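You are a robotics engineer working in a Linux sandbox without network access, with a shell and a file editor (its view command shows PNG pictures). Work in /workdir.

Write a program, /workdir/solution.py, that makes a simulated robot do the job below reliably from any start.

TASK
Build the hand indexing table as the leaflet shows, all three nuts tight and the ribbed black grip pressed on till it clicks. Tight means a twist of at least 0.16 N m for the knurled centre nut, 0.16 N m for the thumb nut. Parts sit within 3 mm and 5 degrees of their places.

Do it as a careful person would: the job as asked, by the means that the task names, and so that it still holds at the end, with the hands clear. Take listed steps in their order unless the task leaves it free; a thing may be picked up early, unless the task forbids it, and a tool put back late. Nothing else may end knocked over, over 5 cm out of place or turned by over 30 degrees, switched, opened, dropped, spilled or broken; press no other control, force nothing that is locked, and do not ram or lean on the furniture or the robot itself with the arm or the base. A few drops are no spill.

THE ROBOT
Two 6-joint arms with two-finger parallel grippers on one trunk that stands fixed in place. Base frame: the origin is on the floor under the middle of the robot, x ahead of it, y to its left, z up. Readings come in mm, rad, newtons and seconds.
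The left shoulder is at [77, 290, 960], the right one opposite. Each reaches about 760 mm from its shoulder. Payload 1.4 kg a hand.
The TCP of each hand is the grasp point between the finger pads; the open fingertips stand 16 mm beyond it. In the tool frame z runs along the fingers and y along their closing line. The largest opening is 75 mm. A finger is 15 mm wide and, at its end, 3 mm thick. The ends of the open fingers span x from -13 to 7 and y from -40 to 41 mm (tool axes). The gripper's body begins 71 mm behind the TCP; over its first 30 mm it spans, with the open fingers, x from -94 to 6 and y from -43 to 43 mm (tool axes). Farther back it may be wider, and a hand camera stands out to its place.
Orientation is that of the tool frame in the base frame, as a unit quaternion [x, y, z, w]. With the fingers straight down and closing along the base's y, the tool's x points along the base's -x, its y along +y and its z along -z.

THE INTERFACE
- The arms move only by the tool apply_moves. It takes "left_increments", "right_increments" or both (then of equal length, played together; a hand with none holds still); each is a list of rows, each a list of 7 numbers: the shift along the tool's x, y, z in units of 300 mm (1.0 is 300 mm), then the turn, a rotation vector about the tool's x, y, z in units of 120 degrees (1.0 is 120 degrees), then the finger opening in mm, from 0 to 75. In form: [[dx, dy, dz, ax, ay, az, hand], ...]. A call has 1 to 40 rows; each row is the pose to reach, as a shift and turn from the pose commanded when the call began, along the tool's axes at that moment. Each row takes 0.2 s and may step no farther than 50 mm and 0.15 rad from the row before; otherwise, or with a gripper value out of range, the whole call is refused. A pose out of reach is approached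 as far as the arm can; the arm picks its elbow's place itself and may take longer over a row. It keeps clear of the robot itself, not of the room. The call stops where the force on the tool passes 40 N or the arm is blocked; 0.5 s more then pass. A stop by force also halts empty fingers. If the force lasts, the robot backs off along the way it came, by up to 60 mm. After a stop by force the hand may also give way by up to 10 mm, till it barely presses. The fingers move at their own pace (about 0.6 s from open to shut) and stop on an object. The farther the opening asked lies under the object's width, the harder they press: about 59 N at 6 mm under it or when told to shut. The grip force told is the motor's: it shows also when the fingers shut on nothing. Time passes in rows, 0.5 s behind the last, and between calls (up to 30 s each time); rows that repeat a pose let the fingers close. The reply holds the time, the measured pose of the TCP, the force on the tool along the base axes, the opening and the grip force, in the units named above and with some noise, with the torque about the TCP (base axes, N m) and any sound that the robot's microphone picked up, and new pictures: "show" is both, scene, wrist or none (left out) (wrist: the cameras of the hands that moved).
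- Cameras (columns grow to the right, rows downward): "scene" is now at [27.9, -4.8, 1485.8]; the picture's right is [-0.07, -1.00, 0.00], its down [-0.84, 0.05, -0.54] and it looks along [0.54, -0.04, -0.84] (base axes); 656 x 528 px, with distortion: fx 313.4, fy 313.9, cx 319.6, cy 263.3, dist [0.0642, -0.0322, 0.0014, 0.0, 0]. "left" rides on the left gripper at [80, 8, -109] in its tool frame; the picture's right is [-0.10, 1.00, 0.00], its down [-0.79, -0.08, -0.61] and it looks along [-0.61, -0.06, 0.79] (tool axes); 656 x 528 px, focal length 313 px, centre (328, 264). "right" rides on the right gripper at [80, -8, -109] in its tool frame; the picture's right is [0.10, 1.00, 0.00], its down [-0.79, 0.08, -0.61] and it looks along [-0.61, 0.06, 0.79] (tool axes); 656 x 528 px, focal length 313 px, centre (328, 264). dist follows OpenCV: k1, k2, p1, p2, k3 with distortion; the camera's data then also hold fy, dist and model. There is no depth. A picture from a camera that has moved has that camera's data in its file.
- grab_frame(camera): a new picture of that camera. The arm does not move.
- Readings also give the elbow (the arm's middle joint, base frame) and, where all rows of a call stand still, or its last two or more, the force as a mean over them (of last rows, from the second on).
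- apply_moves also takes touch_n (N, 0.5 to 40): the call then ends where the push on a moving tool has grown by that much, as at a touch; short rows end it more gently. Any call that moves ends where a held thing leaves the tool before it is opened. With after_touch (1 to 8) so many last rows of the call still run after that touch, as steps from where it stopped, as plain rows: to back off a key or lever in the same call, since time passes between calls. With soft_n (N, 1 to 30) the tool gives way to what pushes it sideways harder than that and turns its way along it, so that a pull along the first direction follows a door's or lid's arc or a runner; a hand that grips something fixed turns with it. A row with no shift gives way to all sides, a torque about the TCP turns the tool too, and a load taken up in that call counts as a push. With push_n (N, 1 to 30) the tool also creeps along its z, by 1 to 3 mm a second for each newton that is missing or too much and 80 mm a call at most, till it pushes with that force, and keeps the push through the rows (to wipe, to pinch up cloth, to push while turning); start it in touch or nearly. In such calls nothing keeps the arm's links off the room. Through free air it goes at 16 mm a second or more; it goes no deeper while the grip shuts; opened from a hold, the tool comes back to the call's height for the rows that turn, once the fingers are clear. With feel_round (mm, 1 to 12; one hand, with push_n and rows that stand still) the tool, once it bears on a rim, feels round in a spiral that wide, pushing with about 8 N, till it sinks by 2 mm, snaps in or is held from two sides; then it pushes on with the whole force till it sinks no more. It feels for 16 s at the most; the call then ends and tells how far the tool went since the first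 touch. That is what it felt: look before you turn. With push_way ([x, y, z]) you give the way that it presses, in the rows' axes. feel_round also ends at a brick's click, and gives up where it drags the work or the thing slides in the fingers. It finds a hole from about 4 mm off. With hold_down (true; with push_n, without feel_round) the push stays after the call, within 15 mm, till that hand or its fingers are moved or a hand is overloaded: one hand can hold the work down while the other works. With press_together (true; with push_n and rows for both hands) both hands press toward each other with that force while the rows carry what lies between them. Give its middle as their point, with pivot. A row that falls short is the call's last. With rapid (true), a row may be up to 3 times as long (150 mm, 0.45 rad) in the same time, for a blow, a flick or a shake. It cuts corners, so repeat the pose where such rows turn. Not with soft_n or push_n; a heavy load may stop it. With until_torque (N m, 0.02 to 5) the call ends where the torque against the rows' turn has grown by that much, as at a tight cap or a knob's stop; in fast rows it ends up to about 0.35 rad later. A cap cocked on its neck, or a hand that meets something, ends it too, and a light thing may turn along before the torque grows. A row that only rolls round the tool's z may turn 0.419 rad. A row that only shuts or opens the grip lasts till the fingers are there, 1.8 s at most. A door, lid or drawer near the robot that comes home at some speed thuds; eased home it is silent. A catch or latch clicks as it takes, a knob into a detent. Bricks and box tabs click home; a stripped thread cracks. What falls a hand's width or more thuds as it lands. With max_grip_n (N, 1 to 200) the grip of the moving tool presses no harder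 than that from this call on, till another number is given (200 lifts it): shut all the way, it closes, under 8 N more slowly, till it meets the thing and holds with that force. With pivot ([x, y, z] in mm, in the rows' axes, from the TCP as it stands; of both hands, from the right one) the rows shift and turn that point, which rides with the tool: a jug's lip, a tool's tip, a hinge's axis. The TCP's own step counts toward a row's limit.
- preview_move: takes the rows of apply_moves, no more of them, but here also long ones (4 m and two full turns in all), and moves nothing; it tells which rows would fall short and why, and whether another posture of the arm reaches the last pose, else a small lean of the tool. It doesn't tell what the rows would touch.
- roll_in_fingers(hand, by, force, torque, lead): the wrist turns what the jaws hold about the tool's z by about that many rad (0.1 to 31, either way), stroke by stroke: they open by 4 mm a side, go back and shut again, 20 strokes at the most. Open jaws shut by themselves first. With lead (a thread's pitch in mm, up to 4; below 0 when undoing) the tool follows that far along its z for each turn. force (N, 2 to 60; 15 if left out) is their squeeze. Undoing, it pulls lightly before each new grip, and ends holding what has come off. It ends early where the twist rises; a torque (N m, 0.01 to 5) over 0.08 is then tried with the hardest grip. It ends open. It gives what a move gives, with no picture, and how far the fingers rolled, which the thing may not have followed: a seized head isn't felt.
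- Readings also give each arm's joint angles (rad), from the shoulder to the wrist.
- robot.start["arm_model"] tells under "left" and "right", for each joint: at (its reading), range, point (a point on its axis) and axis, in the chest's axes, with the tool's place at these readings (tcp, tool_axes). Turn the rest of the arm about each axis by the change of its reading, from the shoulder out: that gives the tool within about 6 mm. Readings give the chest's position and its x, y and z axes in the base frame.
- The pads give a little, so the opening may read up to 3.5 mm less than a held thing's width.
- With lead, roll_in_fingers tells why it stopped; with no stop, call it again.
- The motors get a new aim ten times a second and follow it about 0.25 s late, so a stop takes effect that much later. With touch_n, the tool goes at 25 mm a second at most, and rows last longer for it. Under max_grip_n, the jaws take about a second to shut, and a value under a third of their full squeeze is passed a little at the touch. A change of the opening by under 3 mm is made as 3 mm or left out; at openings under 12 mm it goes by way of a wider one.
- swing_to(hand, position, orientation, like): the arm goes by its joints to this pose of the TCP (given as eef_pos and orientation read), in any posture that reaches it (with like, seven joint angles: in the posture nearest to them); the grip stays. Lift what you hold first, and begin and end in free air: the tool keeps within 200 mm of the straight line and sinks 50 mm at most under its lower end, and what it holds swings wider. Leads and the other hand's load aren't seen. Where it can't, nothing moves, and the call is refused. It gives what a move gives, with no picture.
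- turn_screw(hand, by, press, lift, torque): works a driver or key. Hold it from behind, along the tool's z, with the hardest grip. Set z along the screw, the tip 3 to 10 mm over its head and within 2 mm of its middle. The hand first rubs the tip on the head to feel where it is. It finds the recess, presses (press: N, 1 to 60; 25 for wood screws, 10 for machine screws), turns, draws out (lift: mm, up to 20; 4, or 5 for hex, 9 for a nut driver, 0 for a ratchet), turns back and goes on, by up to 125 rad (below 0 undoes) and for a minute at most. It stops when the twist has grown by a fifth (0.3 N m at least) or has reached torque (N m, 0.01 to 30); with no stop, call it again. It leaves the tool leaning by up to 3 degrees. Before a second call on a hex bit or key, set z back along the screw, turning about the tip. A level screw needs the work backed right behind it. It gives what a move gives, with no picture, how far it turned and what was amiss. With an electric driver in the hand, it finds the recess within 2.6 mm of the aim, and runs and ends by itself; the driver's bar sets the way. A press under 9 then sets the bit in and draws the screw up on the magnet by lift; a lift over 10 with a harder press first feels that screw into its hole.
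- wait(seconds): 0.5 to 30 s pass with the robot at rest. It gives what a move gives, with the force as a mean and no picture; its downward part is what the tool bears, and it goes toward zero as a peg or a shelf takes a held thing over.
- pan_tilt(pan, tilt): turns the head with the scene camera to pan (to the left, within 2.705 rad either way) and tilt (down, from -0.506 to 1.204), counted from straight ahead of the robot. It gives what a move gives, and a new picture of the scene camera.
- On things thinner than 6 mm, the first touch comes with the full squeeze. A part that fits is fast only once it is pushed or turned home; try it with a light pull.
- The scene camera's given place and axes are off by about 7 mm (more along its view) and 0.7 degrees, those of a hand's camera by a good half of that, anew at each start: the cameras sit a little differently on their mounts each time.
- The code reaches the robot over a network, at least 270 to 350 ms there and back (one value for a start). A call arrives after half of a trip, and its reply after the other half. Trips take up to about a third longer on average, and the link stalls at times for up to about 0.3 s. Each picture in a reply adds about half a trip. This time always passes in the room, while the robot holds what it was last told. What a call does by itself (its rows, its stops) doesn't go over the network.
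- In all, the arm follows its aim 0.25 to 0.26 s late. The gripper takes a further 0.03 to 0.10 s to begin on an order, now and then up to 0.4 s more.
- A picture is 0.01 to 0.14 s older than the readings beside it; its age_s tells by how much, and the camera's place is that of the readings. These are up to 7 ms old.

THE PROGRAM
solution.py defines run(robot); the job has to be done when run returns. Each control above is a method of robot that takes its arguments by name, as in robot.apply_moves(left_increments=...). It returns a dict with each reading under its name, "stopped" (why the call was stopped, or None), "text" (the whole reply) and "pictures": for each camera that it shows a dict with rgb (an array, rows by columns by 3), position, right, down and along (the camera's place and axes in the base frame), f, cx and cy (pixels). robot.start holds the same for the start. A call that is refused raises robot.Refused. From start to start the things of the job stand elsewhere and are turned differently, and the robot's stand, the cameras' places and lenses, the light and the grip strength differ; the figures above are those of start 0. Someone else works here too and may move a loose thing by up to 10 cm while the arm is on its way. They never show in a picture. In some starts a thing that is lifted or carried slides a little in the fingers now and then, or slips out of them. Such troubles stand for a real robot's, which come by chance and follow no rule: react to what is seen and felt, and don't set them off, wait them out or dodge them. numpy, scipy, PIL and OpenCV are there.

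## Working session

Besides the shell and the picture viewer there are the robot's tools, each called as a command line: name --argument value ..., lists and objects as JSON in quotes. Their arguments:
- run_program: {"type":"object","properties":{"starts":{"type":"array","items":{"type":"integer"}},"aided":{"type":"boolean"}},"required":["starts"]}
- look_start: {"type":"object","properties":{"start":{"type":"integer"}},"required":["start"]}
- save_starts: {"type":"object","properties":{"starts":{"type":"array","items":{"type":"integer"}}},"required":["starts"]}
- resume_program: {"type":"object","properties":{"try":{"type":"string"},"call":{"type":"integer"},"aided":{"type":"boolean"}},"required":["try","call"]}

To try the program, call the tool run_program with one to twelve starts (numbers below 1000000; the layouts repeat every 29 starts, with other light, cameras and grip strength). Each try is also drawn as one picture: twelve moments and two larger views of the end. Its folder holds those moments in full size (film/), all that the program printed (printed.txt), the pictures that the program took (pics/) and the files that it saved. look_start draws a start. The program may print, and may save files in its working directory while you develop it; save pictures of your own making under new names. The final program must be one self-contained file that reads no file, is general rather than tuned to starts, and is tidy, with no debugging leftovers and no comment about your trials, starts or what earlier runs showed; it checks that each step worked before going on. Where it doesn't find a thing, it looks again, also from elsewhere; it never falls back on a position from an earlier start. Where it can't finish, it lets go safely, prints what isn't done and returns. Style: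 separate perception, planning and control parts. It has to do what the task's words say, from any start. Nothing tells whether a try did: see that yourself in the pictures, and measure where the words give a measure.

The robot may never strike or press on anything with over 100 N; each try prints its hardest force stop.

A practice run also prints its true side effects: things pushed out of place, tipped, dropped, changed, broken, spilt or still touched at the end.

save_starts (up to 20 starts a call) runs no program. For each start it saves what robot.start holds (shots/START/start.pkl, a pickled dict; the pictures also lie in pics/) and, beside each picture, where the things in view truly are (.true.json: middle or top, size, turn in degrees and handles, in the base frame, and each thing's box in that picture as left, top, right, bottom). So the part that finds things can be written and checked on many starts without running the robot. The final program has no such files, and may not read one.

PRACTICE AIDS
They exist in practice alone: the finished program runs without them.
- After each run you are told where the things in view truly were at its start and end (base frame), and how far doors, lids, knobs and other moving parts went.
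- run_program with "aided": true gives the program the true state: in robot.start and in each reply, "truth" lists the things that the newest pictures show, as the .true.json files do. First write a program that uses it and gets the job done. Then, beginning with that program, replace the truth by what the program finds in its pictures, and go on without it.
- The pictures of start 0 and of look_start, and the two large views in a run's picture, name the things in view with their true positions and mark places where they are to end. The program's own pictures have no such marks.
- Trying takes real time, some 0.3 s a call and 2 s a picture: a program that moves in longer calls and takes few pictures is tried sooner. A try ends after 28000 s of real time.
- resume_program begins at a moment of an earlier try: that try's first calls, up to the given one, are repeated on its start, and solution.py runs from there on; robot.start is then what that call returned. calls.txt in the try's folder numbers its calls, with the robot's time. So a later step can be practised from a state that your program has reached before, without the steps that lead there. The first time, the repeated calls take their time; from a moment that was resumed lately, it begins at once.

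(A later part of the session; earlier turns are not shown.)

```bash
cd /workdir; cat src/f_world.py src/fx_hunt.py
```

```text
# ======================================================================================
# Perception III: what lies where on the bench, kept up to date from all three cameras
# ======================================================================================

Match = namedtuple("Match", "quality rest expected fit")
WORK_AREA = np.array([170, -560]), np.array([850, 620])


def spread(R, shift, turn):
    """The covariance of a body's twist, from deviations along and about its parent's axes."""
    both = np.kron(np.eye(2), R)
    return both.T @ np.diag(np.r_[np.broadcast_to(shift, 3), np.broadcast_to(turn, 3) * DEG] ** 2) @ both


def model_noise(T, share):
    """What a small error in a body's size does to its pose before the camera."""
    toward = np.r_[inv(T)[:3, 3] * share, 0, 0, 0]
    return np.outer(toward, toward) + spread(np.eye(3), 0.1, 0.08)


def depth_off(T, goal, way, eye):
    """How far a body seen at T is short of goal, given that it is on the way there and that its distance from the
    eye is uncertain."""
    off, ray = (goal - T)[:3, 3], unit(T[:3, 3] - eye)
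    across = ray - way * (ray @ way)
    return (off - ray * np.clip(off @ across / (across @ across + 0.03), -7, 7)) @ way


def nearest(poses, T):
    """Of several poses the one that is turned least from T."""
    return poses[np.einsum("nij,ij->n", poses[:, :3, :3], T[:3, :3]).argmax()]


def level(T, rest):
    """The pose nearest to T in which a body lies as in rest."""
    return pose([*T[:2, 3], rest[2, 3]], rot(Z * heading(T @ inv(rest))) @ rest[:3, :3])


@dataclass(eq=False)
class Part:
    kind: Kind
    T: np.ndarray = None  # None while it is in a hand or its place isn't known
    rest: Rest = None  # None unless it lies on the bench
    in_holder: bool = False
    checked: bool = False  # whether a hand's camera has seen it where it is
    sought: bool = False  # whether it has been looked for before the building began
    evidence: Counter = None  # for each way in which it may lie since a hand touched it
    last: np.ndarray = None  # where it was before it was lost
    seat: np.ndarray = None  # the pose on the table that it has been brought to
    fitted: bool = False
    dragged: float = 0.0  # mm in all
    mishaps: Counter = field(default_factory=Counter)  # costs for the arms and grasps that didn't work with it

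    def lose(self, last):
        self.T, self.last, self.seat, self.checked, self.fitted = None, last, None, False, False
        self.rest = (self.kind.holder if self.in_holder else self.kind).rests[0]

    def touch(self):
        self.evidence = Counter()

    def likeliest(self, matches):
        """Of some matches that one whose way of lying has explained most edges in the last looks."""
        edges = {m.rest: m.quality * (1 - 0.15 / m.fit.support) * m.fit.count for m in matches}
        self.evidence = Counter({rest: 0.7 * self.evidence[rest] + edges.get(rest, 0) / max(edges.values())
                                 for rest in self.kind.rests})
        return max(matches, key=lambda match: self.evidence[match.rest])

    @property
    def shape(self):
        return self.kind.nested if self.in_holder else self.kind.shape

    @property
    def middle(self):
        return carry(self.T, self.kind.shape.middle)

    @property
    def loose(self):
        return self.T is not None and self.seat is None

    @property
    def overturned(self):
        return self.rest in self.kind.rests[1:]

    def holds(self):
        """The grasps that suit how it lies, and the turns of the part after which they suit as well."""
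        return (self.rest.grasps, self.rest.same) if self.overturned else (self.kind.grasps, self.kind.same)


class World:
    def __init__(self):
        self.base = self.leaflet = None
        self.parts = [Part(kind, in_holder=bool(kind.holder)) for kind in STEPS for _ in kind.seats] + [Part(GEAR)]
        for part in self.parts:
            part.lose(None)

    def bodies(self, but=None):
        """All known bodies in the room; of the part left out, its holder stays."""
        known = [(BASE, self.base), (LEAFLET, self.leaflet)]
        known += [(part.shape, part.T) for part in self.parts if part is not but]
        if but is not None and but.in_holder:
            known.append((but.kind.holder.shape, but.T))
        return [(shape, T) for shape, T in known if T is not None]

    def lift(self, part):
        """Notes that a part has been taken up."""
        if part.in_holder:
            self.parts.append(Part(part.kind.holder, part.T, part.rest, checked=True))
        part.T, part.in_holder = None, False

    def open_seats(self, part):
        """The places on the table that are still to be filled by a part of this kind."""
        taken = [other.seat[:3, 3] for other in self.parts if other.kind is part.kind and other is not part
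                 and other.seat is not None]
        seats = [self.base @ seat for seat in part.kind.seats]
        return [seat for seat in seats if all(np.linalg.norm(seat[:3, 3] - place) > 5 for place in taken)]

    def needed(self, kinds):
        """The bodies that parts of some kinds make up on their way to their seats."""
        return [(kind.shape, shifted(self.base @ seat, -kind.way * short))
                for kind in kinds for seat in kind.seats for short in (0, kind.entry + 6)]

    def foreseen(self, kind):
        """The world as it will be when it is a kind's turn."""
        later = copy(self)
        later.parts = [copy(part) if part.kind in STEPS[:STEPS.index(kind)] else part for part in self.parts]
        for part in [part for part in later.parts if part not in self.parts and part.seat is None]:
            later.lift(part)
            part.T = part.seat = later.open_seats(part)[0]
        return later

    def find_fixtures(self, view, hands):
        """Finds the base and the leaflet in a picture of the whole bench."""
        camera, on_bench = inv(view.T), pose(BENCH * Z)
        hidden = view.cover([(shape, camera @ T) for shape, T in hands])
        found = search(view, BASE, on_bench, (-0.4, 0.4), *WORK_AREA, hidden, 1)
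        if not found or found[0][0] < 0.55:
            return False
        fit = locate(view, BASE, camera @ found[0][1], spread(np.eye(3), [8, 8, 0.1], [0.1, 0.1, 5]), reach=4)
        base = level(view.T @ fit.T, on_bench)
        found = search(view, LEAFLET_FOOT, on_bench, (-0.4, 0.4), base[:2, 3] + [60, -350], base[:2, 3] + [450, 350],
                       hidden | view.cover([(BASE, fit.T)]), 1)
        if not found or fit.support < 0.25:
            return False
        cov = spread(np.eye(3), [8, 15, 0.5], [0.3, 0.3, 3])
        fit = max((locate(view, LEAFLET, camera @ found[0][1] @ pose(y * Y), cov, reach=6)
                   for y in range(-175, 176, 25)), key=lambda fit: fit.support)
        self.base, self.leaflet = base, level(view.T @ fit.T, on_bench)
        return fit.support > 0.57

    def sightings(self, part, view, hands, count):
        """The places in a picture of the whole bench where a part may lie, the likeliest first."""
        hidden = view.cover([(shape, inv(view.T) @ T) for shape, T in self.bodies() + hands], 1)
        yaws = (-0.9, 0.9) if part.in_holder else part.rest.yaws
        return search(view, part.shape, part.rest.T, yaws, *WORK_AREA, hidden, count)

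    def survey(self, view, hands):
        """Looks over the whole bench for the table's parts, largest first, and then for other things."""
        for part in sorted(self.parts, key=lambda p: -np.prod(np.ptp(p.kind.shape.corners, axis=0)) * bool(p.kind.seats)):
            if part.T is None:
                part.T = next((T for score, T in self.sightings(part, view, hands, 1) if score > 0.4), None)


class Eye:
    """One picture from a hand's camera, and what it tells about the arm and the things in it."""

    def __init__(self, arm, view, world):
        self.arm, self.model, self.view, self.world, self.q = arm, arm.model, view, world, arm.q
        self.model.moved_to(self.q)

    @property
    def camera(self):
        self.view.T = self.model.camera(self.q)
        return self.view.T

    def hand(self):
        tool = inv(self.model.mount())
        return [(finger_shape(round(self.arm.width)), tool), (PALM, tool)]

    def others(self, part=None, load=True):
        """All that may hide a part, or the base when there is none, in the camera's frame."""
        camera, arm = inv(self.camera), self.arm
        bodies = [(shape, camera @ T) for shape, T in self.world.bodies(part) if part or shape is not BASE]
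        if arm.load and load:
            bodies.append((arm.load.part.kind.shape, inv(self.model.mount()) @ arm.load.T))
        return self.hand() + bodies

    def see_hand(self):
        """Corrects the camera's mount by the hand's own edges."""
        marks = hand_marks(round(self.arm.width))
        expected = self.model.expect(lambda x: inv(self.model.mount(x)), spread(np.eye(3), [0.4, 0.4, 0.7], 0.15))
        T, cov, _ = expected
        starts = [None] + [slide(self.view, marks, shifted(T, Z * z), cov, (), 24) for z in (-8, -4, 0, 4, 8)]
        fit = max((fit_edges(self.view, marks, T, cov, start=start) for start in starts), key=lambda fit: fit.support)
        if fit.support > 0.35:
            self.model.learn(expected, fit)
        return fit.support > 0.35

    def expect(self, T, shift=0, turn=0, share=0.001):
        noise = model_noise(inv(self.camera) @ T, share) + spread(T[:3, :3], shift, turn)
        return self.model.expect(lambda x: inv(self.model.camera(self.q, x)) @ T, noise)

    def see_base(self):
        """Corrects the arm's model by the base; tells whether it was seen well."""
        base, others = self.world.base, self.others()
        expected = self.expect(base)
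        T, cov, _ = expected
        fits = [locate(self.view, BASE, T, cov, others)]
        if np.trace(cov[:3, :3]) > 4 ** 2:
            fits += [fit_edges(self.view, BASE, T, cov, self.hand(), (20, 12, 6, 3.5, 2.5), rough)
                     for rough in home_in(self.view, BASE, T, cov, self.view.cover(self.hand()), 3)]
        fit = max(fits, key=lambda fit: fit.support)
        if fit.support > 0.35 and fit.count > 120:
            self.model.learn(expected, fit)
            return True
        return False

    def match(self, part, rest, radius):
        """The best Match for a part that lies in a given way within a radius of where it was."""
        others = [body for body in self.others(part) if not (part.in_holder and body[0] is part.kind.holder.shape)]
        hidden, centre, best = self.view.cover(others), part.middle[:2], Match(0, rest, None, None)
        yaws = heading(part.T) + np.array([-0.7, 0.7]) if part.in_holder else rest.yaws
        found = search(self.view, part.shape, rest.T, yaws, centre - radius, centre + radius, hidden, 2)
        for rough in [level(part.T, rest.T)] * (rest is part.rest) + [T for score, T in found if score > 0.35]:
            for twist in part.kind.twists:
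                turned = spin(Z, twist * DEG, carry(rough, part.kind.shape.middle)) @ rough
                expected = self.expect(turned, [5, 5, 0.2], [0.3, 0.3, 15], 0.006)
                fit = locate(self.view, part.shape, *expected[:2], others)
                fit = fit._replace(support=fit.support / (1 if part.in_holder else part.kind.crispness))
                if fit.count > 40 and fit.support > 0.25:
                    in_view = 0.3 if fit.count > 300 and fit.support > 0.4 else 0.7
                    quality = fit.support * likeness(self.view, *template(self.view, part.shape, fit.T), hidden, in_view)
                    best = max(best, Match(quality, rest, expected, fit), key=lambda match: match.quality)
        return best

    def see_part(self, part, radius):
        """Finds a loose part within a radius of where it was; tells whether it did."""
        if part.rest is None:
            seen = self.see_near(part, part.T)
            part.T = part.T if seen is None else seen
            return seen is not None
        rests = [part.rest] if part.evidence is None or part.in_holder else part.kind.rests
        matches = [match for match in (self.match(part, rest, radius) for rest in rests) if match.quality > 0.15]
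        if not matches:
            return False
        log('   rests', [(m.rest.down.astype(int).tolist(), round(float(m.quality), 2), round(float(m.fit.support), 2), m.fit.count) for m in matches]) if len(rests) > 1 else 0
        match = matches[0] if len(rests) == 1 else part.likeliest(matches)
        self.model.learn(match.expected, match.fit)
        seen = level(self.camera @ match.fit.T, match.rest.T)
        part.T = seen if part.in_holder else nearest(seen @ match.rest.alike, part.T)
        part.rest, part.checked = match.rest, True
        return True

    def vacant(self, part):
        """Whether bare bench shows where a part should lie."""
        points, colour = template(self.view, part.shape, inv(self.camera) @ part.T)
        pixels = self.view.project(points[colour > 0])
        u, v = pixels[self.view.shows(pixels)].round().astype(int).T
        bench = self.view.colours[v, u, 0] * ~self.view.cover(self.others(part))[v, u]
        return bench.sum() > 0.6 * len(pixels)

    def see_around(self, point, but=None):
        """Checks the loose parts round a point; one that has gone from its place and isn't near it is lost."""
        for part in self.world.parts:
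            if part is but or not part.loose or np.linalg.norm(part.middle - point) > 140:
                continue
            middle = carry(inv(self.camera), part.middle)
            if middle[2] > 100 and self.view.shows(self.view.project(middle), 25) and not self.see_part(part, 15):
                if self.vacant(part) and not self.see_part(part, 120):
                    part.lose(part.T)

    def see_load(self):
        """Measures how the held part sits in the fingers; tells whether it was seen there. Its distance from the
        camera shows poorly, so half of that is taken from where it was gripped."""
        load, camera = self.arm.load, inv(self.model.mount())
        shape, others, R = load.part.kind.shape, self.others(load.part, False), load.T[:3, :3]
        firm = locate(self.view, shape, camera @ load.gripped, spread(R, [1.2, 0.5, 1.2], [0.7, 1.5, 0.7]), others)
        slid = locate(self.view, shape, camera @ load.T, spread(R, [4, 0.7, 4], [2, 8, 2]), others)
        fit = slid if slid.support > firm.support + 0.06 else firm
        if fit.support < 0.4:
            swung = max((locate(self.view, shape, camera @ T, spread(T[:3, :3], [3, 0.7, 3], [2, 6, 2]), others)
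                         for T in spin(Y, np.arange(-60, 61, 10) * DEG, 10 * Z) @ load.first),
                        key=lambda fit: fit.support * (fit.count > 40))
            if swung.count > 40 and swung.support > max(0.35, fit.support + 0.12):
                fit, load.gripped = swung, inv(camera) @ swung.T
        if fit.support < 0.22:
            return False
        ray = unit(fit.T[:3, 3])
        load.T = inv(camera) @ shifted(fit.T, 0.5 * ray * (ray @ (camera @ load.gripped - fit.T)[:3, 3]))
        if fit is slid:
            load.gripped = load.T
        return True

    def see_seated(self, part):
        """How far a part is short of its seat; None unless it is seen straight on the way there."""
        kind, others = part.kind, self.others(part)
        fits = [locate(self.view, kind.shape, *self.expect(shifted(part.seat, -kind.way * short),
                                                           0.5 + 2 * np.abs(kind.way), 0.7, 0.003)[:2], others)
                for short in np.arange(0, min(kind.entry, 30) + 1, 5)]
        best = max(fits, key=lambda fit: fit.support * (fit.count > 30))
        askew = locate(self.view, kind.shape, *self.expect(part.seat, 3, 5, 0.004)[:2], others)
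        if best.count <= 30 or best.support < max(0.22, askew.support - 0.16):
            return None
        return depth_off(self.camera @ best.T, part.seat, kind.way, self.camera[:3, 3])

    def see_near(self, part, place):
        """The pose in which a part is seen close to a given one, or None."""
        T, cov, _ = self.expect(place, 2, 3, 0.004)
        fit = locate(self.view, part.kind.shape, T, cov, self.others(part))
        return self.camera @ fit.T if fit.support > 0.22 and fit.count > 30 else None


# ======================================================================================
# Perception IV: a part that has fallen may lie in any way, and on other things
# ======================================================================================

Shot = namedtuple("Shot", "view others depth gain")


class Hunt:
    """Looks for one lost part in a few pictures together."""

    def __init__(self, part, world):
        self.part, self.shape, self.world, self.shots = part, part.shape, world, []
        self.size = np.ptp(self.shape.corners, axis=0)

    def add(self, view, others):
        """Takes in a picture, with the known bodies in its camera's frame."""
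        depth, explained = view.backdrop(others)
        gain = view.colours[..., [COLOURS.index(colour) for colour in set(self.shape.colours)]].max(-1) - explained
        wide = 0.8 * np.median(self.size) * view.f / (1.2 * (view.T[2, 3] - BENCH))
        gain = cv2.GaussianBlur(gain, (0, 0), 1.0) - np.maximum(cv2.GaussianBlur(gain, (0, 0), wide), 0)
        self.shots.append(Shot(view, others, depth, gain))

    def gains(self, points):
        """How much better than the known things the part would explain the colours at points in the room: -1 to 1."""
        total = 0
        for view, _, depth, gain in self.shots:
            ahead = carry(inv(view.T), points)
            pixels = view.project(ahead)
            u, v = np.moveaxis(np.clip(pixels + 0.5, 0, view.size - 1).astype(int), -1, 0)
            total = total + gain[v, u] * (view.shows(pixels) & (depth[v, u] > ahead[..., 2] - 5))
        return total / len(self.shots)

    @cached_property
    def points(self):
        """Points spread through the part, most of them just under its edges."""
        random, probes = np.random.default_rng(0), self.shape.probes
        a, b = probes[random.integers(len(probes), size=(2, 600))]
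        points = a + (b - a) * (0.02 + 0.5 * random.random((600, 1)) ** 3)
        return points[self.shape.distance(points) < 0][:100]

    def guesses(self, centre, radius, count):
        """(score, pose) at which the part's colours suit the pictures, bred from so many random ones; best first."""
        random, middle = np.random.default_rng(0), self.shape.middle
        places = np.mgrid[-radius:radius:4, -radius:radius:4, 6:100:8].reshape(3, -1).T + [*centre[:2], BENCH]
        places = places[self.world.on_bench(places)]
        weights = np.maximum(self.gains(places), 0) ** 3 * np.exp((BENCH - places[:, 2]) / 40)
        if not weights.any():
            return []
        at = places[random.choice(len(places), count, p=weights / weights.sum())]
        R, rows = Rotation.random(count, random).as_matrix(), np.arange(count)
        for scale in np.geomspace(1, 0.12, 28):
            steps = scale * random.standard_normal((2, count, 12, 3)) * (np.arange(12) > 0)[:, None]
            turned, moved = rot(0.5 * steps[0]) @ R[:, None], at[:, None] + 0.16 * self.size.max() * steps[1]
            points = (self.points - middle) @ turned.transpose(0, 1, 3, 2)
            lowest = BENCH + 0.5 - points[..., 2].min(-1)
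            moved[..., 2] = np.maximum(moved[..., 2], lowest)
            scores = self.gains(points + moved[:, :, None]).mean(-1) - 0.002 * (moved[..., 2] - lowest)
            R, at, score = (values[rows, scores.argmax(1)] for values in (turned, moved, scores))
        return [(score[k], pose(at[k] - R[k] @ middle, R[k])) for k in np.argsort(-score)]

    def spots(self, centre, radius):
        """A few points round a centre at which something unknown like the part shows."""
        found = []
        for score, T in self.guesses(centre, radius, 300):
            point = carry(T, self.shape.middle)
            if score > 0.2 and all(np.linalg.norm((point - other)[:2]) > self.size.max() for other in found):
                found.append(point)
        return found[:3]

    def refine(self, T, shift, turn):
        """A pose that is uncertain by some mm and degrees, fitted to the edges of all pictures; and these fits."""
        cov, fits = spread(np.eye(3), shift, turn), []
        for view, others, _, _ in self.shots:
            guess = inv(view.T) @ T
            both = cov + model_noise(guess, 0.006) + spread(np.eye(3), 0.9, 0.6)
            fits.append(locate(view, self.shape, guess, both, others, 4))
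            gain = cov @ np.linalg.inv(both)
            T = T @ from_twist(gain @ to_twist(inv(guess) @ fits[-1].T))
            cov = cov - gain @ (both - fits[-1].cov) @ gain.T
        return T, fits

    def merit(self, T, fits):
        """About how many edges a pose explains; none unless it is clear in two pictures and free of other things."""
        clear = [fit.count > 40 and fit.support > 0.33 * self.part.kind.crispness for fit in fits]
        sunk = min(gap(self.shape, T, *body) for body in self.world.bodies(self.part))
        if sum(clear) < 2 or min(sunk, carry(T, self.shape.corners)[:, 2].min() - BENCH) < -4:
            return 0
        colour = ramp(self.gains(carry(T, self.points)).mean(), 0.02, 0.35)
        return colour * sum((fit.support - 0.15) * fit.count for fit in fits)

    def pose(self, spot, likely=()):
        """The pose near a spot that suits all pictures best, or None; likely ones are tried besides the guesses."""
        def distinct(poses, count):
            kept = []
            for T in poses:
                twins = (nearest(T @ self.part.alike, other) @ centre for other in kept)
                if len(kept) < count and all(np.any(np.greater(apart(twin, other @ centre), (5, 14 * DEG)))
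                                             for twin, other in zip(twins, kept)):
                    kept.append(T)
            return kept

        centre, guesses = pose(self.shape.middle), self.guesses(spot, 25 + self.size.max() / 3, 400)
        starts = distinct([T for score, T in guesses if score > max(0.1, 0.6 * guesses[0][0])], 50) + list(likely)
        rough = sorted((self.refine(T, 3, 10) for T in starts), key=lambda found: -self.merit(*found))
        exact = [self.refine(self.refine(T, 2, 6)[0], 0.7, 2) for T in distinct([T for T, _ in rough], 8)]
        best = max(exact, key=lambda found: self.merit(*found), default=None)
        log('   hunt', [round(float(s), 2) for s, _ in guesses[:1]], len(starts), [(round(float(self.merit(*e))), [round(float(f.support), 2) for f in e[1]]) for e in sorted(exact, key=lambda e: -self.merit(*e))[:3]])
        return best[0] if best and self.merit(*best) > 25 else None
```

```bash
cd /workdir; cat src/g_planning.py
```

```text
# ======================================================================================
# Planning: grasps that work at both ends, places to set things down, and free paths
# ======================================================================================

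# A stance is a tool pose, the free way out of it, the fingers' opening there and the room they have.
Stance = namedtuple("Stance", "T back opening room", defaults=[0])
Transfer = namedtuple("Transfer", "cost part arm pick grasp place goal final", defaults=[False])  # final: to a seat
Drag = namedtuple("Drag", "cost part arm pick by leaving")
SLACK = 0.035
JOINT_LEVERS = np.array([550, 550, 420, 260, 200, 110])  # mm that the hand may move for a rad of each joint
LIFTS = (0, 35, 70, 120, 180)
AMPLE = 6  # mm of room round the fingers
HANDY = np.array([380, 0])  # the place on the bench that both arms reach best
APRON = 265  # mm of bench before the spindle
LEEWAY = 38  # mm that a thing which is no part of the table may be shifted
TIP_TURNS = np.array([leaning(lean) @ rot(X * side * DEG) @ rot(Z * roll * DEG)
                      for lean in range(-20, 66, 5) for side in (-25, 0, 25) for roll in range(-105, 106, 15)])


def top_of(shape, T, point):
    """The highest place of a body that the fingertips meet when they come down over a point."""
    above, back = np.r_[point[:2], BENCH + 200], inv(T)
    rays = np.array([0 * X, X, -X, Y, -Y]) * 6.5 - 190 * Z
    depth = shape.cast(carry(back, above), rays @ back[:3, :3].T)[0].min()
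    return above - 190 * min(depth, 1.05) * Z


def screwed(poses, degrees):
    """For every 15 of so many degrees, the poses after that much of a clockwise turn."""
    angles = np.arange(15, degrees + 1, 15) * DEG
    return poses @ spin(Z, -angles)[:, None] if degrees else np.zeros((0, *poses.shape))


class Planner:
    """Plans for one arm among given bodies."""

    def __init__(self, arm, bodies):
        self.arm, self.model = arm, arm.model
        self.bodies = list(bodies) + [(PLATFORM, self.model.frame(self.model.x))]

    def clearance(self, T, opening, load=None, also=(), enough=15.0, skim=False):
        """The least gap round the hand; load is a body in the tool's frame that rides along. To skim is to mind the
        bench only where it would be touched."""
        pieces = [(finger_shape(round(opening)), T, 0), (WRIST, T, 6)] + ([(load[0], T @ load[1], 0)] if load else [])
        least = enough
        for shape, place, margin in pieces:
            height = carry(place, shape.corners)[:, 2].min() - BENCH - margin
            least = least if skim and height > 1.5 else min(least, height)
            for other, where in self.bodies + list(also):
                if least > 0:
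                    least = min(least, gap(shape, place, other, where, least + margin) - margin)
        return least

    def strain(self, T):
        """A cost for tool poses that grows near the joints' limits, infinite beyond them."""
        q = self.model.joints(T)
        slack = self.model.chain.slack(q)
        cost = 0.04 / np.maximum(slack, 0.01) + 0.05 * q[..., 5] ** 2 + 0.3 * (q[..., 4] - np.pi / 2) ** 2
        return np.where(slack > SLACK, cost, np.inf)

    def ranked(self, *stages):
        """The indices and costs of the moves whose tool poses are in reach at all stages."""
        cost = np.max([self.strain(tools) for tools in stages], axis=0)
        return [(k, cost[k]) for k in np.argsort(cost) if np.isfinite(cost[k])]

    def detour(self, tools):
        """A cost for the tool poses other than that which the hand already hovers for."""
        if self.arm.over is None:
            return np.ones(len(tools))
        offsets = inv(self.arm.over) @ tools
        near = (np.linalg.norm(offsets[:, :3, 3], axis=1) < 15) & (np.trace(offsets, axis1=1, axis2=2) > 3.92)
        return 1.0 - near

    def stance(self, T, openings, margin, body=None):
        """The roomiest way for the hand in and out at a pose round a body; None where it hasn't the margin. With
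        each opening goes the room that is enough for it."""
        also, best = [body] if body else [], Stance(T, None, None, margin)
        for opening, enough in openings:
            there = self.clearance(T, opening, enough=enough, skim=True) if enough > best.room else margin
            if there <= best.room or self.clearance(T, opening, also=also, enough=1) < min(margin, 0.5):
                continue
            for back in (-T[:3, 2], unit(Z - T[:3, 2]), Z):
                room = there if there > best.room and np.isfinite(self.strain(shifted(T, 70 * back))) else margin
                for distance in (8, 18, 32, 50, 70):
                    if room > best.room:
                        room = self.clearance(shifted(T, distance * back), opening, None, also, room + 1, True)
                        room = min(room, there)
                best = Stance(T, back, opening, room) if room > best.room else best
        return best if best.opening is not None else None

    def pick_stance(self, kind, place, grasp, T):
        openings = [(min(75, grasp.width + extra), enough) for extra, enough in ((20, AMPLE), (14, 5.5), (10, 4.5))]
        stance = self.stance(T, openings, 2.0, (kind.shape, place))
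        if stance and all(self.clearance(shifted(T, Z * d), grasp.width, enough=3) > 2 for d in (12, 25)):
            return stance
        return None

    def can_take(self, part, room=0):
        """Whether there is any grasp for a part as it lies that leaves the fingers some room."""
        grasps, same = part.holds()
        for grasp in sorted(grasps, key=lambda grasp: grasp.cost):
            tools = part.T @ same @ grasp.T
            for k, _ in self.ranked(tools, shifted(tools, 25 * Z)):
                stance = self.pick_stance(part.kind, part.T, grasp, tools[k])
                if stance and stance.room > room:
                    return True
        return False

    def place_stance(self, kind, goal, grasp, travel, turned=()):
        """The stance for leaving a part at goal, coming along -travel; turned are tool poses that follow."""
        T = goal @ grasp.T
        stance = self.stance(T, [(grasp.width + 8, 1.6), (grasp.width + 5.5, 1.3)], 1.0, (kind.shape, goal))
        if (stance and all(self.clearance(shifted(T, travel * s), grasp.width, enough=2) > 1 for s in (0.3, 0.65, 1))
                and all(self.clearance(P, grasp.width + 8, enough=3) > 2 for P in turned)):
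            return stance
        return None

    def transfer(self, part, place, goals, travel, turn=0.0, best=None):
        """The cheapest way to take a part at place to one of the goals, entering along -travel and then turning it
        clockwise; best is the plan to beat."""
        kind, (grasps, same), turned, options = part.kind, part.holds(), screwed(goals, turn), []
        for g, grasp in enumerate(grasps):
            own, tools = grasp.cost + part.mishaps[self.arm.side] + part.mishaps[grasp], place @ same @ grasp.T
            detours = self.detour(tools)
            for k, pick_cost in self.ranked(tools, shifted(tools, 25 * Z)) if not best or own < best.cost else ():
                hold = same[k] @ grasp.T
                for n, cost in self.ranked(goals @ hold, shifted(goals @ hold, travel), *turned[2::3] @ hold):
                    options.append((own + pick_cost + detours[k] + cost, g, k, n))
        picks, places = {}, {}
        for cost, g, k, n in sorted(options):
            if best and cost >= best.cost:
                break
            grasp, hold = grasps[g], same[k] @ grasps[g].T
            key = (g, (goals[n] @ hold + 0.01).round(1).tobytes())
            if picks.get((g, k), True) and key not in places:
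                places[key] = self.place_stance(kind, goals[n] @ same[k], grasp, travel, turned[:, n] @ hold)
            if places.get(key) and (g, k) not in picks:
                picks[g, k] = self.pick_stance(kind, place, grasp, place @ hold)
            if places.get(key) and picks[g, k]:
                cost += 0.7 * (AMPLE - picks[g, k].room)
                if not best or cost < best.cost:
                    best = Transfer(cost, part, self.arm, picks[g, k], grasp, places[key], goals[n])
        return best

    def tip(self, part, place, spot, best=None):
        """The cheapest way to take an overturned part at place and to set it down on a spot, tipped by a right angle."""
        for grasp, tipped in part.rest.tippings:
            tools, goals = place @ part.rest.same @ grasp.T, pose(spot * [1, 1, 0]) @ turns(Z, 10) @ tipped
            detours, own = self.detour(tools), part.mishaps[self.arm.side] + part.mishaps[grasp]
            picks = sorted((cost + detours[k], k) for k, cost in self.ranked(tools, shifted(tools, 25 * Z)))
            picks = ((cost, self.pick_stance(part.kind, place, grasp, tools[k])) for cost, k in picks)
            ends = ((cost, self.place_stance(part.kind, goals[n], grasp, 30 * Z), goals[n])
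                    for n, cost in self.ranked(goals @ grasp.T, shifted(goals @ grasp.T, 30 * Z)))
            pick = next((pick for pick in picks if pick[1] and pick[1].room > 3), None)
            end = pick and next((end for end in ends if end[1]), None)
            if end and (not best or own + pick[0] + end[0] < best.cost):
                best = Transfer(own + pick[0] + end[0], part, self.arm, pick[1], grasp, *end[1:])
        return best

    def drag(self, part, point, moves, best=None):
        """The cheapest way to draw a part by one of some (cost, shift) moves, with the shut fingertips on a point."""
        turns = rot(Z * self.azimuth(point)) @ TIP_TURNS
        tips = np.c_[-np.tanh(6 * turns[:, 2, :2]) * [6.25, 2.8], np.full(len(turns), 15.5)]
        tools = np.array([pose(point - R @ tip, R) for R, tip in zip(turns, tips)])
        own = 2 * (np.arccos(np.clip(-turns[:, 2, 2], -1, 1)) / 0.7) ** 2 + self.detour(tools)
        options = [(move_cost + own[k] + cost, k, m) for m, (move_cost, by) in enumerate(moves)
                   for k, cost in self.ranked(tools, shifted(tools, by), shifted(tools, 20 * Z))]
        stances = {}
        for cost, k, m in sorted(options):
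            if best and cost >= best.cost:
                break
            if k not in stances:
                clear = self.clearance(shifted(tools[k], 2 * Z), 0, also=[(part.shape, part.T)], enough=1) > 0
                stances[k] = clear and self.stance(tools[k], [(0, 8)], 3.0)
            stance, by = stances[k], moves[m][1]
            if stance and all(self.clearance(shifted(stance.T, share * by), 0, enough=9, skim=True) > stance.room - 1
                              for share in (1, 0.5, 0.25, 0.75)):
                leaving, cost = self.stance(shifted(stance.T, by + 8 * Z), [(0, 4)], 3.0), cost + 0.6 * (8 - stance.room)
                if leaving and (not best or cost < best.cost):
                    best = Drag(cost, part, self.arm, stance, by, leaving)
        return best

    def free(self, postures, opening, load, margin):
        """Whether the hand keeps margin(tool pose) on the joints' straight ways through some postures."""
        for q_from, q_to in zip(postures, postures[1:]):
            count = 2 + int(np.abs(q_to - q_from) @ JOINT_LEVERS / 14)
            for T in self.model.tool(np.linspace(q_from, q_to, count)[1:]):
                least = margin(T)
                if self.clearance(T, opening, load, enough=max(least, 0) + 1) <= least:
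                    return False
        return True

    def raised(self, q, height):
        """The joints with the hand lifted by about height, and drawn in where reach demands it."""
        T = self.model.tool(q)
        inward = unit((self.model.chain.points[0] - T[:3, 3]) * [1, 1, 0])
        for share in (0, 0.3, 0.6, 1):
            higher = self.model.joints(shifted(T, height * (Z + share * inward)))
            if self.model.chain.slack(higher) > 0:
                return higher
        return q - np.array([0, height / 450, 0, 0, 0, 0])

    def route(self, q_from, q_to, opening, load=None):
        """Joint waypoints of the lowest free way between two postures, or None. Away from its ends it keeps the more
        room the farther the load sticks out, since that may swing."""
        def margin(T):
            return min(wanted, *(room + growth * np.linalg.norm((T - end)[:2, 3]) for end, room in zip(ends, rooms)))

        wanted = max(12, 0.25 * np.linalg.norm(carry(load[1], load[0].corners), axis=1).max()) if load else 12
        ends = self.model.tool(np.array([q_from, q_to]))
        rooms = [self.clearance(T, opening, load, enough=wanted + 2) - 2 for T in ends]
        for growth in (0.2, 0):
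            for first, second in sorted(((a, b) for a in LIFTS for b in LIFTS), key=sum):
                postures = [self.raised(q, lift) for q, lift in ((q_from, first), (q_to, second)) if lift]
                if self.free([q_from, *postures, q_to], opening, load, margin):
                    return [*postures, q_to]
            wanted = 8
        return None

    def lead_in(self, T, opening, load):
        """A tool pose a little off T from which a load has the freest straight way to it."""
        def room(way):
            return min(self.clearance(shifted(T, d * way), opening, load, enough=3) for d in (8, 16, 25))

        ways = [way for way in (Z, unit(Z - T[:3, 2]), -T[:3, 2]) if np.isfinite(self.strain(shifted(T, 25 * way)))]
        return shifted(T, 25 * max(ways, key=room, default=0.3 * Z))

    def azimuth(self, point):
        outward = point - self.model.chain.points[0]
        return np.arctan2(outward[1], outward[0])

    def outlook(self, target, distance, yaw, lean):
        """The tool pose whose camera looks at a point; yaw and lean count from the arm's own plane."""
        R = rot(Z * self.azimuth(target)) @ leaning(lean) @ rot(-Z * yaw * DEG)
        return pose(target - R @ (self.model.mount()[:3, 3] + distance * unit(np.array([-0.3, 0, 0.95]))), R)

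    def stroke(self, T, centre, opening):
        """The tool poses of a long free clockwise turn about the vertical through centre, and where T is in it."""
        tools = spin(Z, np.arange(24, -25, -1) * 7.5 * DEG, centre) @ T
        strain = np.r_[np.maximum(self.strain(tools), self.strain(shifted(tools, 10 * Z))), np.inf]
        ends = [24, 24]
        while ends[1] - ends[0] < 26 and np.isfinite(strain[24]):
            side = int(strain[ends[1] + 1] < strain[ends[0] - 1])
            k = ends[side] + 2 * side - 1
            if not np.isfinite(strain[k]):
                break
            if self.clearance(tools[k], opening) < 1:
                strain[k] = np.inf
            else:
                ends[side] = k
        return tools[ends[0]:ends[1] + 1], 24 - ends[0]


class Strategist:
    """Chooses which of some arms does a thing and how, by a detour where there is no direct way."""

    def __init__(self, world, arms):
        self.world, self.arms = world, arms

    def planners(self, part=None):
        return [Planner(arm, self.world.bodies(part)) for arm in self.arms]

    def transfer(self, part, place, goals, travel, turn=0.0, best=None):
        for planner in self.planners(part):
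            best = planner.transfer(part, place, goals, travel, turn, best)
        return best

    def seats(self, part):
        """The poses in which a part may be fitted, the way back from them, and the degrees that it is then turned."""
        kind = part.kind
        goals = np.vstack([seat @ kind.alike for seat in self.world.open_seats(part)])
        return goals, -kind.way * (kind.entry + 5), 90 * bool(kind.squeeze)

    def to_seat(self, part, place, best=None):
        return self.transfer(part, place, *self.seats(part), best)

    def amend(self, plan):
        """The plan with a goal and a stance that suit how the part now sits in the fingers, or None."""
        planner, load = Planner(plan.arm, self.world.bodies(plan.part)), plan.arm.load
        (goals, travel, turn), grasp = self.seats(plan.part), Grasp(inv(load.T), plan.grasp.width, 0)
        tools, turned = goals @ grasp.T, screwed(goals, turn) @ grasp.T
        for n, _ in planner.ranked(tools, shifted(tools, travel), *turned[2::3]):
            stance = planner.place_stance(plan.part.kind, goals[n], grasp, travel, turned[:, n])
            if stance:
                return plan._replace(place=stance, goal=goals[n])
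        return None

    def spots(self, part):
        """Free places on the bench for a part, the handiest first."""
        places = self.world.base[:3, 3] + np.mgrid[-230:61:20, -300:301:20, 0:1].reshape(3, -1).T
        room = np.min([shape.distance(carry(inv(T), places + 8 * Z))
                       for shape, T in self.world.bodies(part) + self.world.needed(STEPS)], axis=0)
        room = np.minimum(room, places[:, 0] - self.world.base[0, 3] + APRON)
        room -= np.linalg.norm(part.kind.shape.corners - part.kind.shape.middle, axis=1).max()
        cost = np.linalg.norm(places[:, :2] - HANDY, axis=1) / 120 - np.minimum(room, 50) / 15
        cost[(room < 15) | (places[:, 0] < 290)] = np.inf
        while np.isfinite(cost.min()):
            place = places[cost.argmin()]
            yield place
            cost[np.linalg.norm(places - place, axis=1) < 70] = np.inf

    def to_upright(self, part, place):
        """A way to tip an overturned part at a place towards its usual rest."""
        best = None
        for spot in islice(self.spots(part), 3):
            for planner in self.planners(part) if best is None else ():
                best = planner.tip(part, place, spot, best)
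        return best

    def set_aside(self, part):
        """A way to bring a part to a place from which it can be set upright, or be fitted when its turn comes."""
        if not any(planner.can_take(part) for planner in self.planners(part)):
            return None
        onward = self.to_upright if part.overturned else Strategist(self.world.foreseen(part.kind), self.arms).to_seat
        rest = part.rest if part.overturned else part.kind.rests[0]
        for spot in islice(self.spots(part), 4):
            stops = [flat(*spot[:2], 0, yaw) @ rest.T for yaw in np.arange(0, rest.yaws[1] + 0.1, 0.52)]
            suits = np.array([bool(onward(part, stop)) for stop in stops])
            surely = suits & np.roll(suits, 1) & np.roll(suits, -1)
            for chosen in (surely, suits & ~surely):
                goals = [stop @ part.holds()[1] for stop in compress(stops, chosen)]
                plan = goals and self.transfer(part, part.T, np.vstack(goals), 30 * Z)
                if plan:
                    return plan
        return None

    def slides(self, part):
        """The (cost, shift) of the straight ways along which a part can slide without tipping or meeting a thing."""
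        def gaps(T, bodies):
            return np.array([gap(part.shape, T, *body, 45) for body in bodies])

        def awkwardness(T):
            tight = gaps(T, needed).min()
            return (np.linalg.norm(T[:2, 3] - HANDY) / 120 + 3 * np.exp(-gaps(T, bodies) / 15).sum()
                    + 3 * np.exp(-tight / 15) + 6 * (tight < AMPLE))

        bodies, needed, moves = self.world.bodies(part), self.world.needed(STEPS), []
        turn = rot(Z * heading(part.T @ inv(part.rest.T)))
        size = np.ptp(carry(part.rest.T, part.shape.corners), axis=0)
        height = top_of(part.shape, part.T, part.middle)[2] - BENCH
        longest = 110 if part.kind.seats and not part.in_holder else LEEWAY - part.dragged
        least, now = np.minimum(gaps(part.T, bodies) - 0.5, 5), awkwardness(part.T)
        for way in turns(Z, 15)[:, :3, 0]:
            if np.all(0.5 * height * np.abs(way[:2]) <= size[:2] / 2 - 2.9):
                for length in (length for length in (6, 13, 24, 36, 48, 62, 76, 92, 108) if length <= longest):
                    T = shifted(part.T, length * turn @ way)
                    if (gaps(T, bodies) < least).any():
                        break
                    moves.append((awkwardness(T) - now + length / 200, length * turn @ way))
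        return [move for move in moves if move[0] < 0 and np.linalg.norm(move[1]) > 12]

    def drag(self, part):
        """A way to draw a part to a handier place, by its middle or, if it is long, by its leading end."""
        moves, best = self.slides(part) if part.rest is not None else [], None
        size = np.ptp(part.shape.corners, axis=0)
        end = 0.27 * size.max() * part.T[:3, size.argmax()]
        for offset in (0 * end, end, -end) if size.max() > 2 * np.median(size) else (0 * end,):
            leading = [(cost + offset.any(), by) for cost, by in moves if by @ offset >= 0]
            for planner in self.planners(part):
                best = planner.drag(part, top_of(part.shape, part.T, part.middle + offset), leading, best)
        return best

    def relocate(self, part):
        plan = self.set_aside(part) if part.kind.seats else None
        return plan if plan and plan.pick.room > 3.5 else self.drag(part) or plan

    def fetch(self, parts):
        """The best way to bring one of some like parts to a seat, or else to a place from which that can be done."""
        best = None
        for part in parts:
            best = best if part.overturned else self.to_seat(part, part.T, best)
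        if best is None:
            detours = ((part.overturned and self.to_upright(part, part.T)) or self.relocate(part) for part in parts
                       if not part.overturned or part.rest.tippings)
            return next(filter(None, detours), None)
        awkward = not best.part.in_holder and (best.pick.room < 3 or best.part.mishaps.total() >= 2)
        return (awkward and self.drag(best.part)) or best._replace(final=True)

    def in_the_way(self, kind):
        """The loose things that lie where the parts of a kind have to pass."""
        return [part for part in self.world.parts if part.loose and part.kind is not kind
                and any(gap(part.shape, part.T, *body) < 4 for body in self.world.needed([kind]))]

    def hemmed_in(self, part):
        """Whether the steps before a part's own will make it hard to take."""
        earlier = self.world.needed(STEPS[:STEPS.index(part.kind)])
        if part.in_holder or not any(gap(part.shape, part.T, *body, 150) < 150 for body in earlier):
            return False
        later = Strategist(self.world.foreseen(part.kind), self.arms)
        return not any(planner.can_take(part, 4.4) for planner in later.planners(part))

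    def laying(self, arm):
        """A stance in which an arm can lay its load on the bench."""
        part, hold = arm.load.part, inv(arm.load.first)
        planner = Planner(arm, self.world.bodies(part))
        for spot in self.spots(part):
            tools = pose(spot * [1, 1, 0]) @ turns(Z, 15) @ set_down(part.kind.shape, arm.load.lay) @ hold
            for n, _ in planner.ranked(tools, shifted(tools, 30 * Z)):
                stance = planner.stance(tools[n], [(min(75, arm.load.width + 12), 4)], 1.0)
                if stance:
                    return stance
        return None

    def screwing(self, part):
        """The arm, grasp and tool poses of the best stroke for a nut on its stud."""
        best, centre = (-np.inf, None), part.seat[:3, 3]
        for planner in self.planners(part):
            for grasp in part.kind.grasps:
                T = flat(*(centre + Z), planner.azimuth(centre)) @ grasp.T
                if (27 - 3 * grasp.cost > best[0] and np.isfinite(planner.strain(shifted(T, 50 * Z)))
                        and planner.clearance(T, grasp.width + 10) > 1):
                    tools, _ = planner.stroke(T, centre, grasp.width + 10)
                    merit = len(tools) - 3 * grasp.cost - 2 * part.mishaps[planner.arm.side]
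                    if len(tools) > 5 and merit > best[0]:
                        best = merit, (planner.arm, grasp, tools)
        return best[1]

    def viewpoint(self, target, yaw, distance):
        """An arm and a free tool pose from which its camera looks at a point."""
        views = [(planner.strain(T) + (lean / 30) ** 2, planner, T) for planner in self.planners()
                 for lean in range(-10, 70, 10) for T in [planner.outlook(target, distance, yaw, lean)]]
        for cost, planner, T in sorted(views, key=lambda view: view[0]):
            if np.isfinite(cost) and planner.clearance(T, 75) > 10:
                return planner.arm, T
        return None
```

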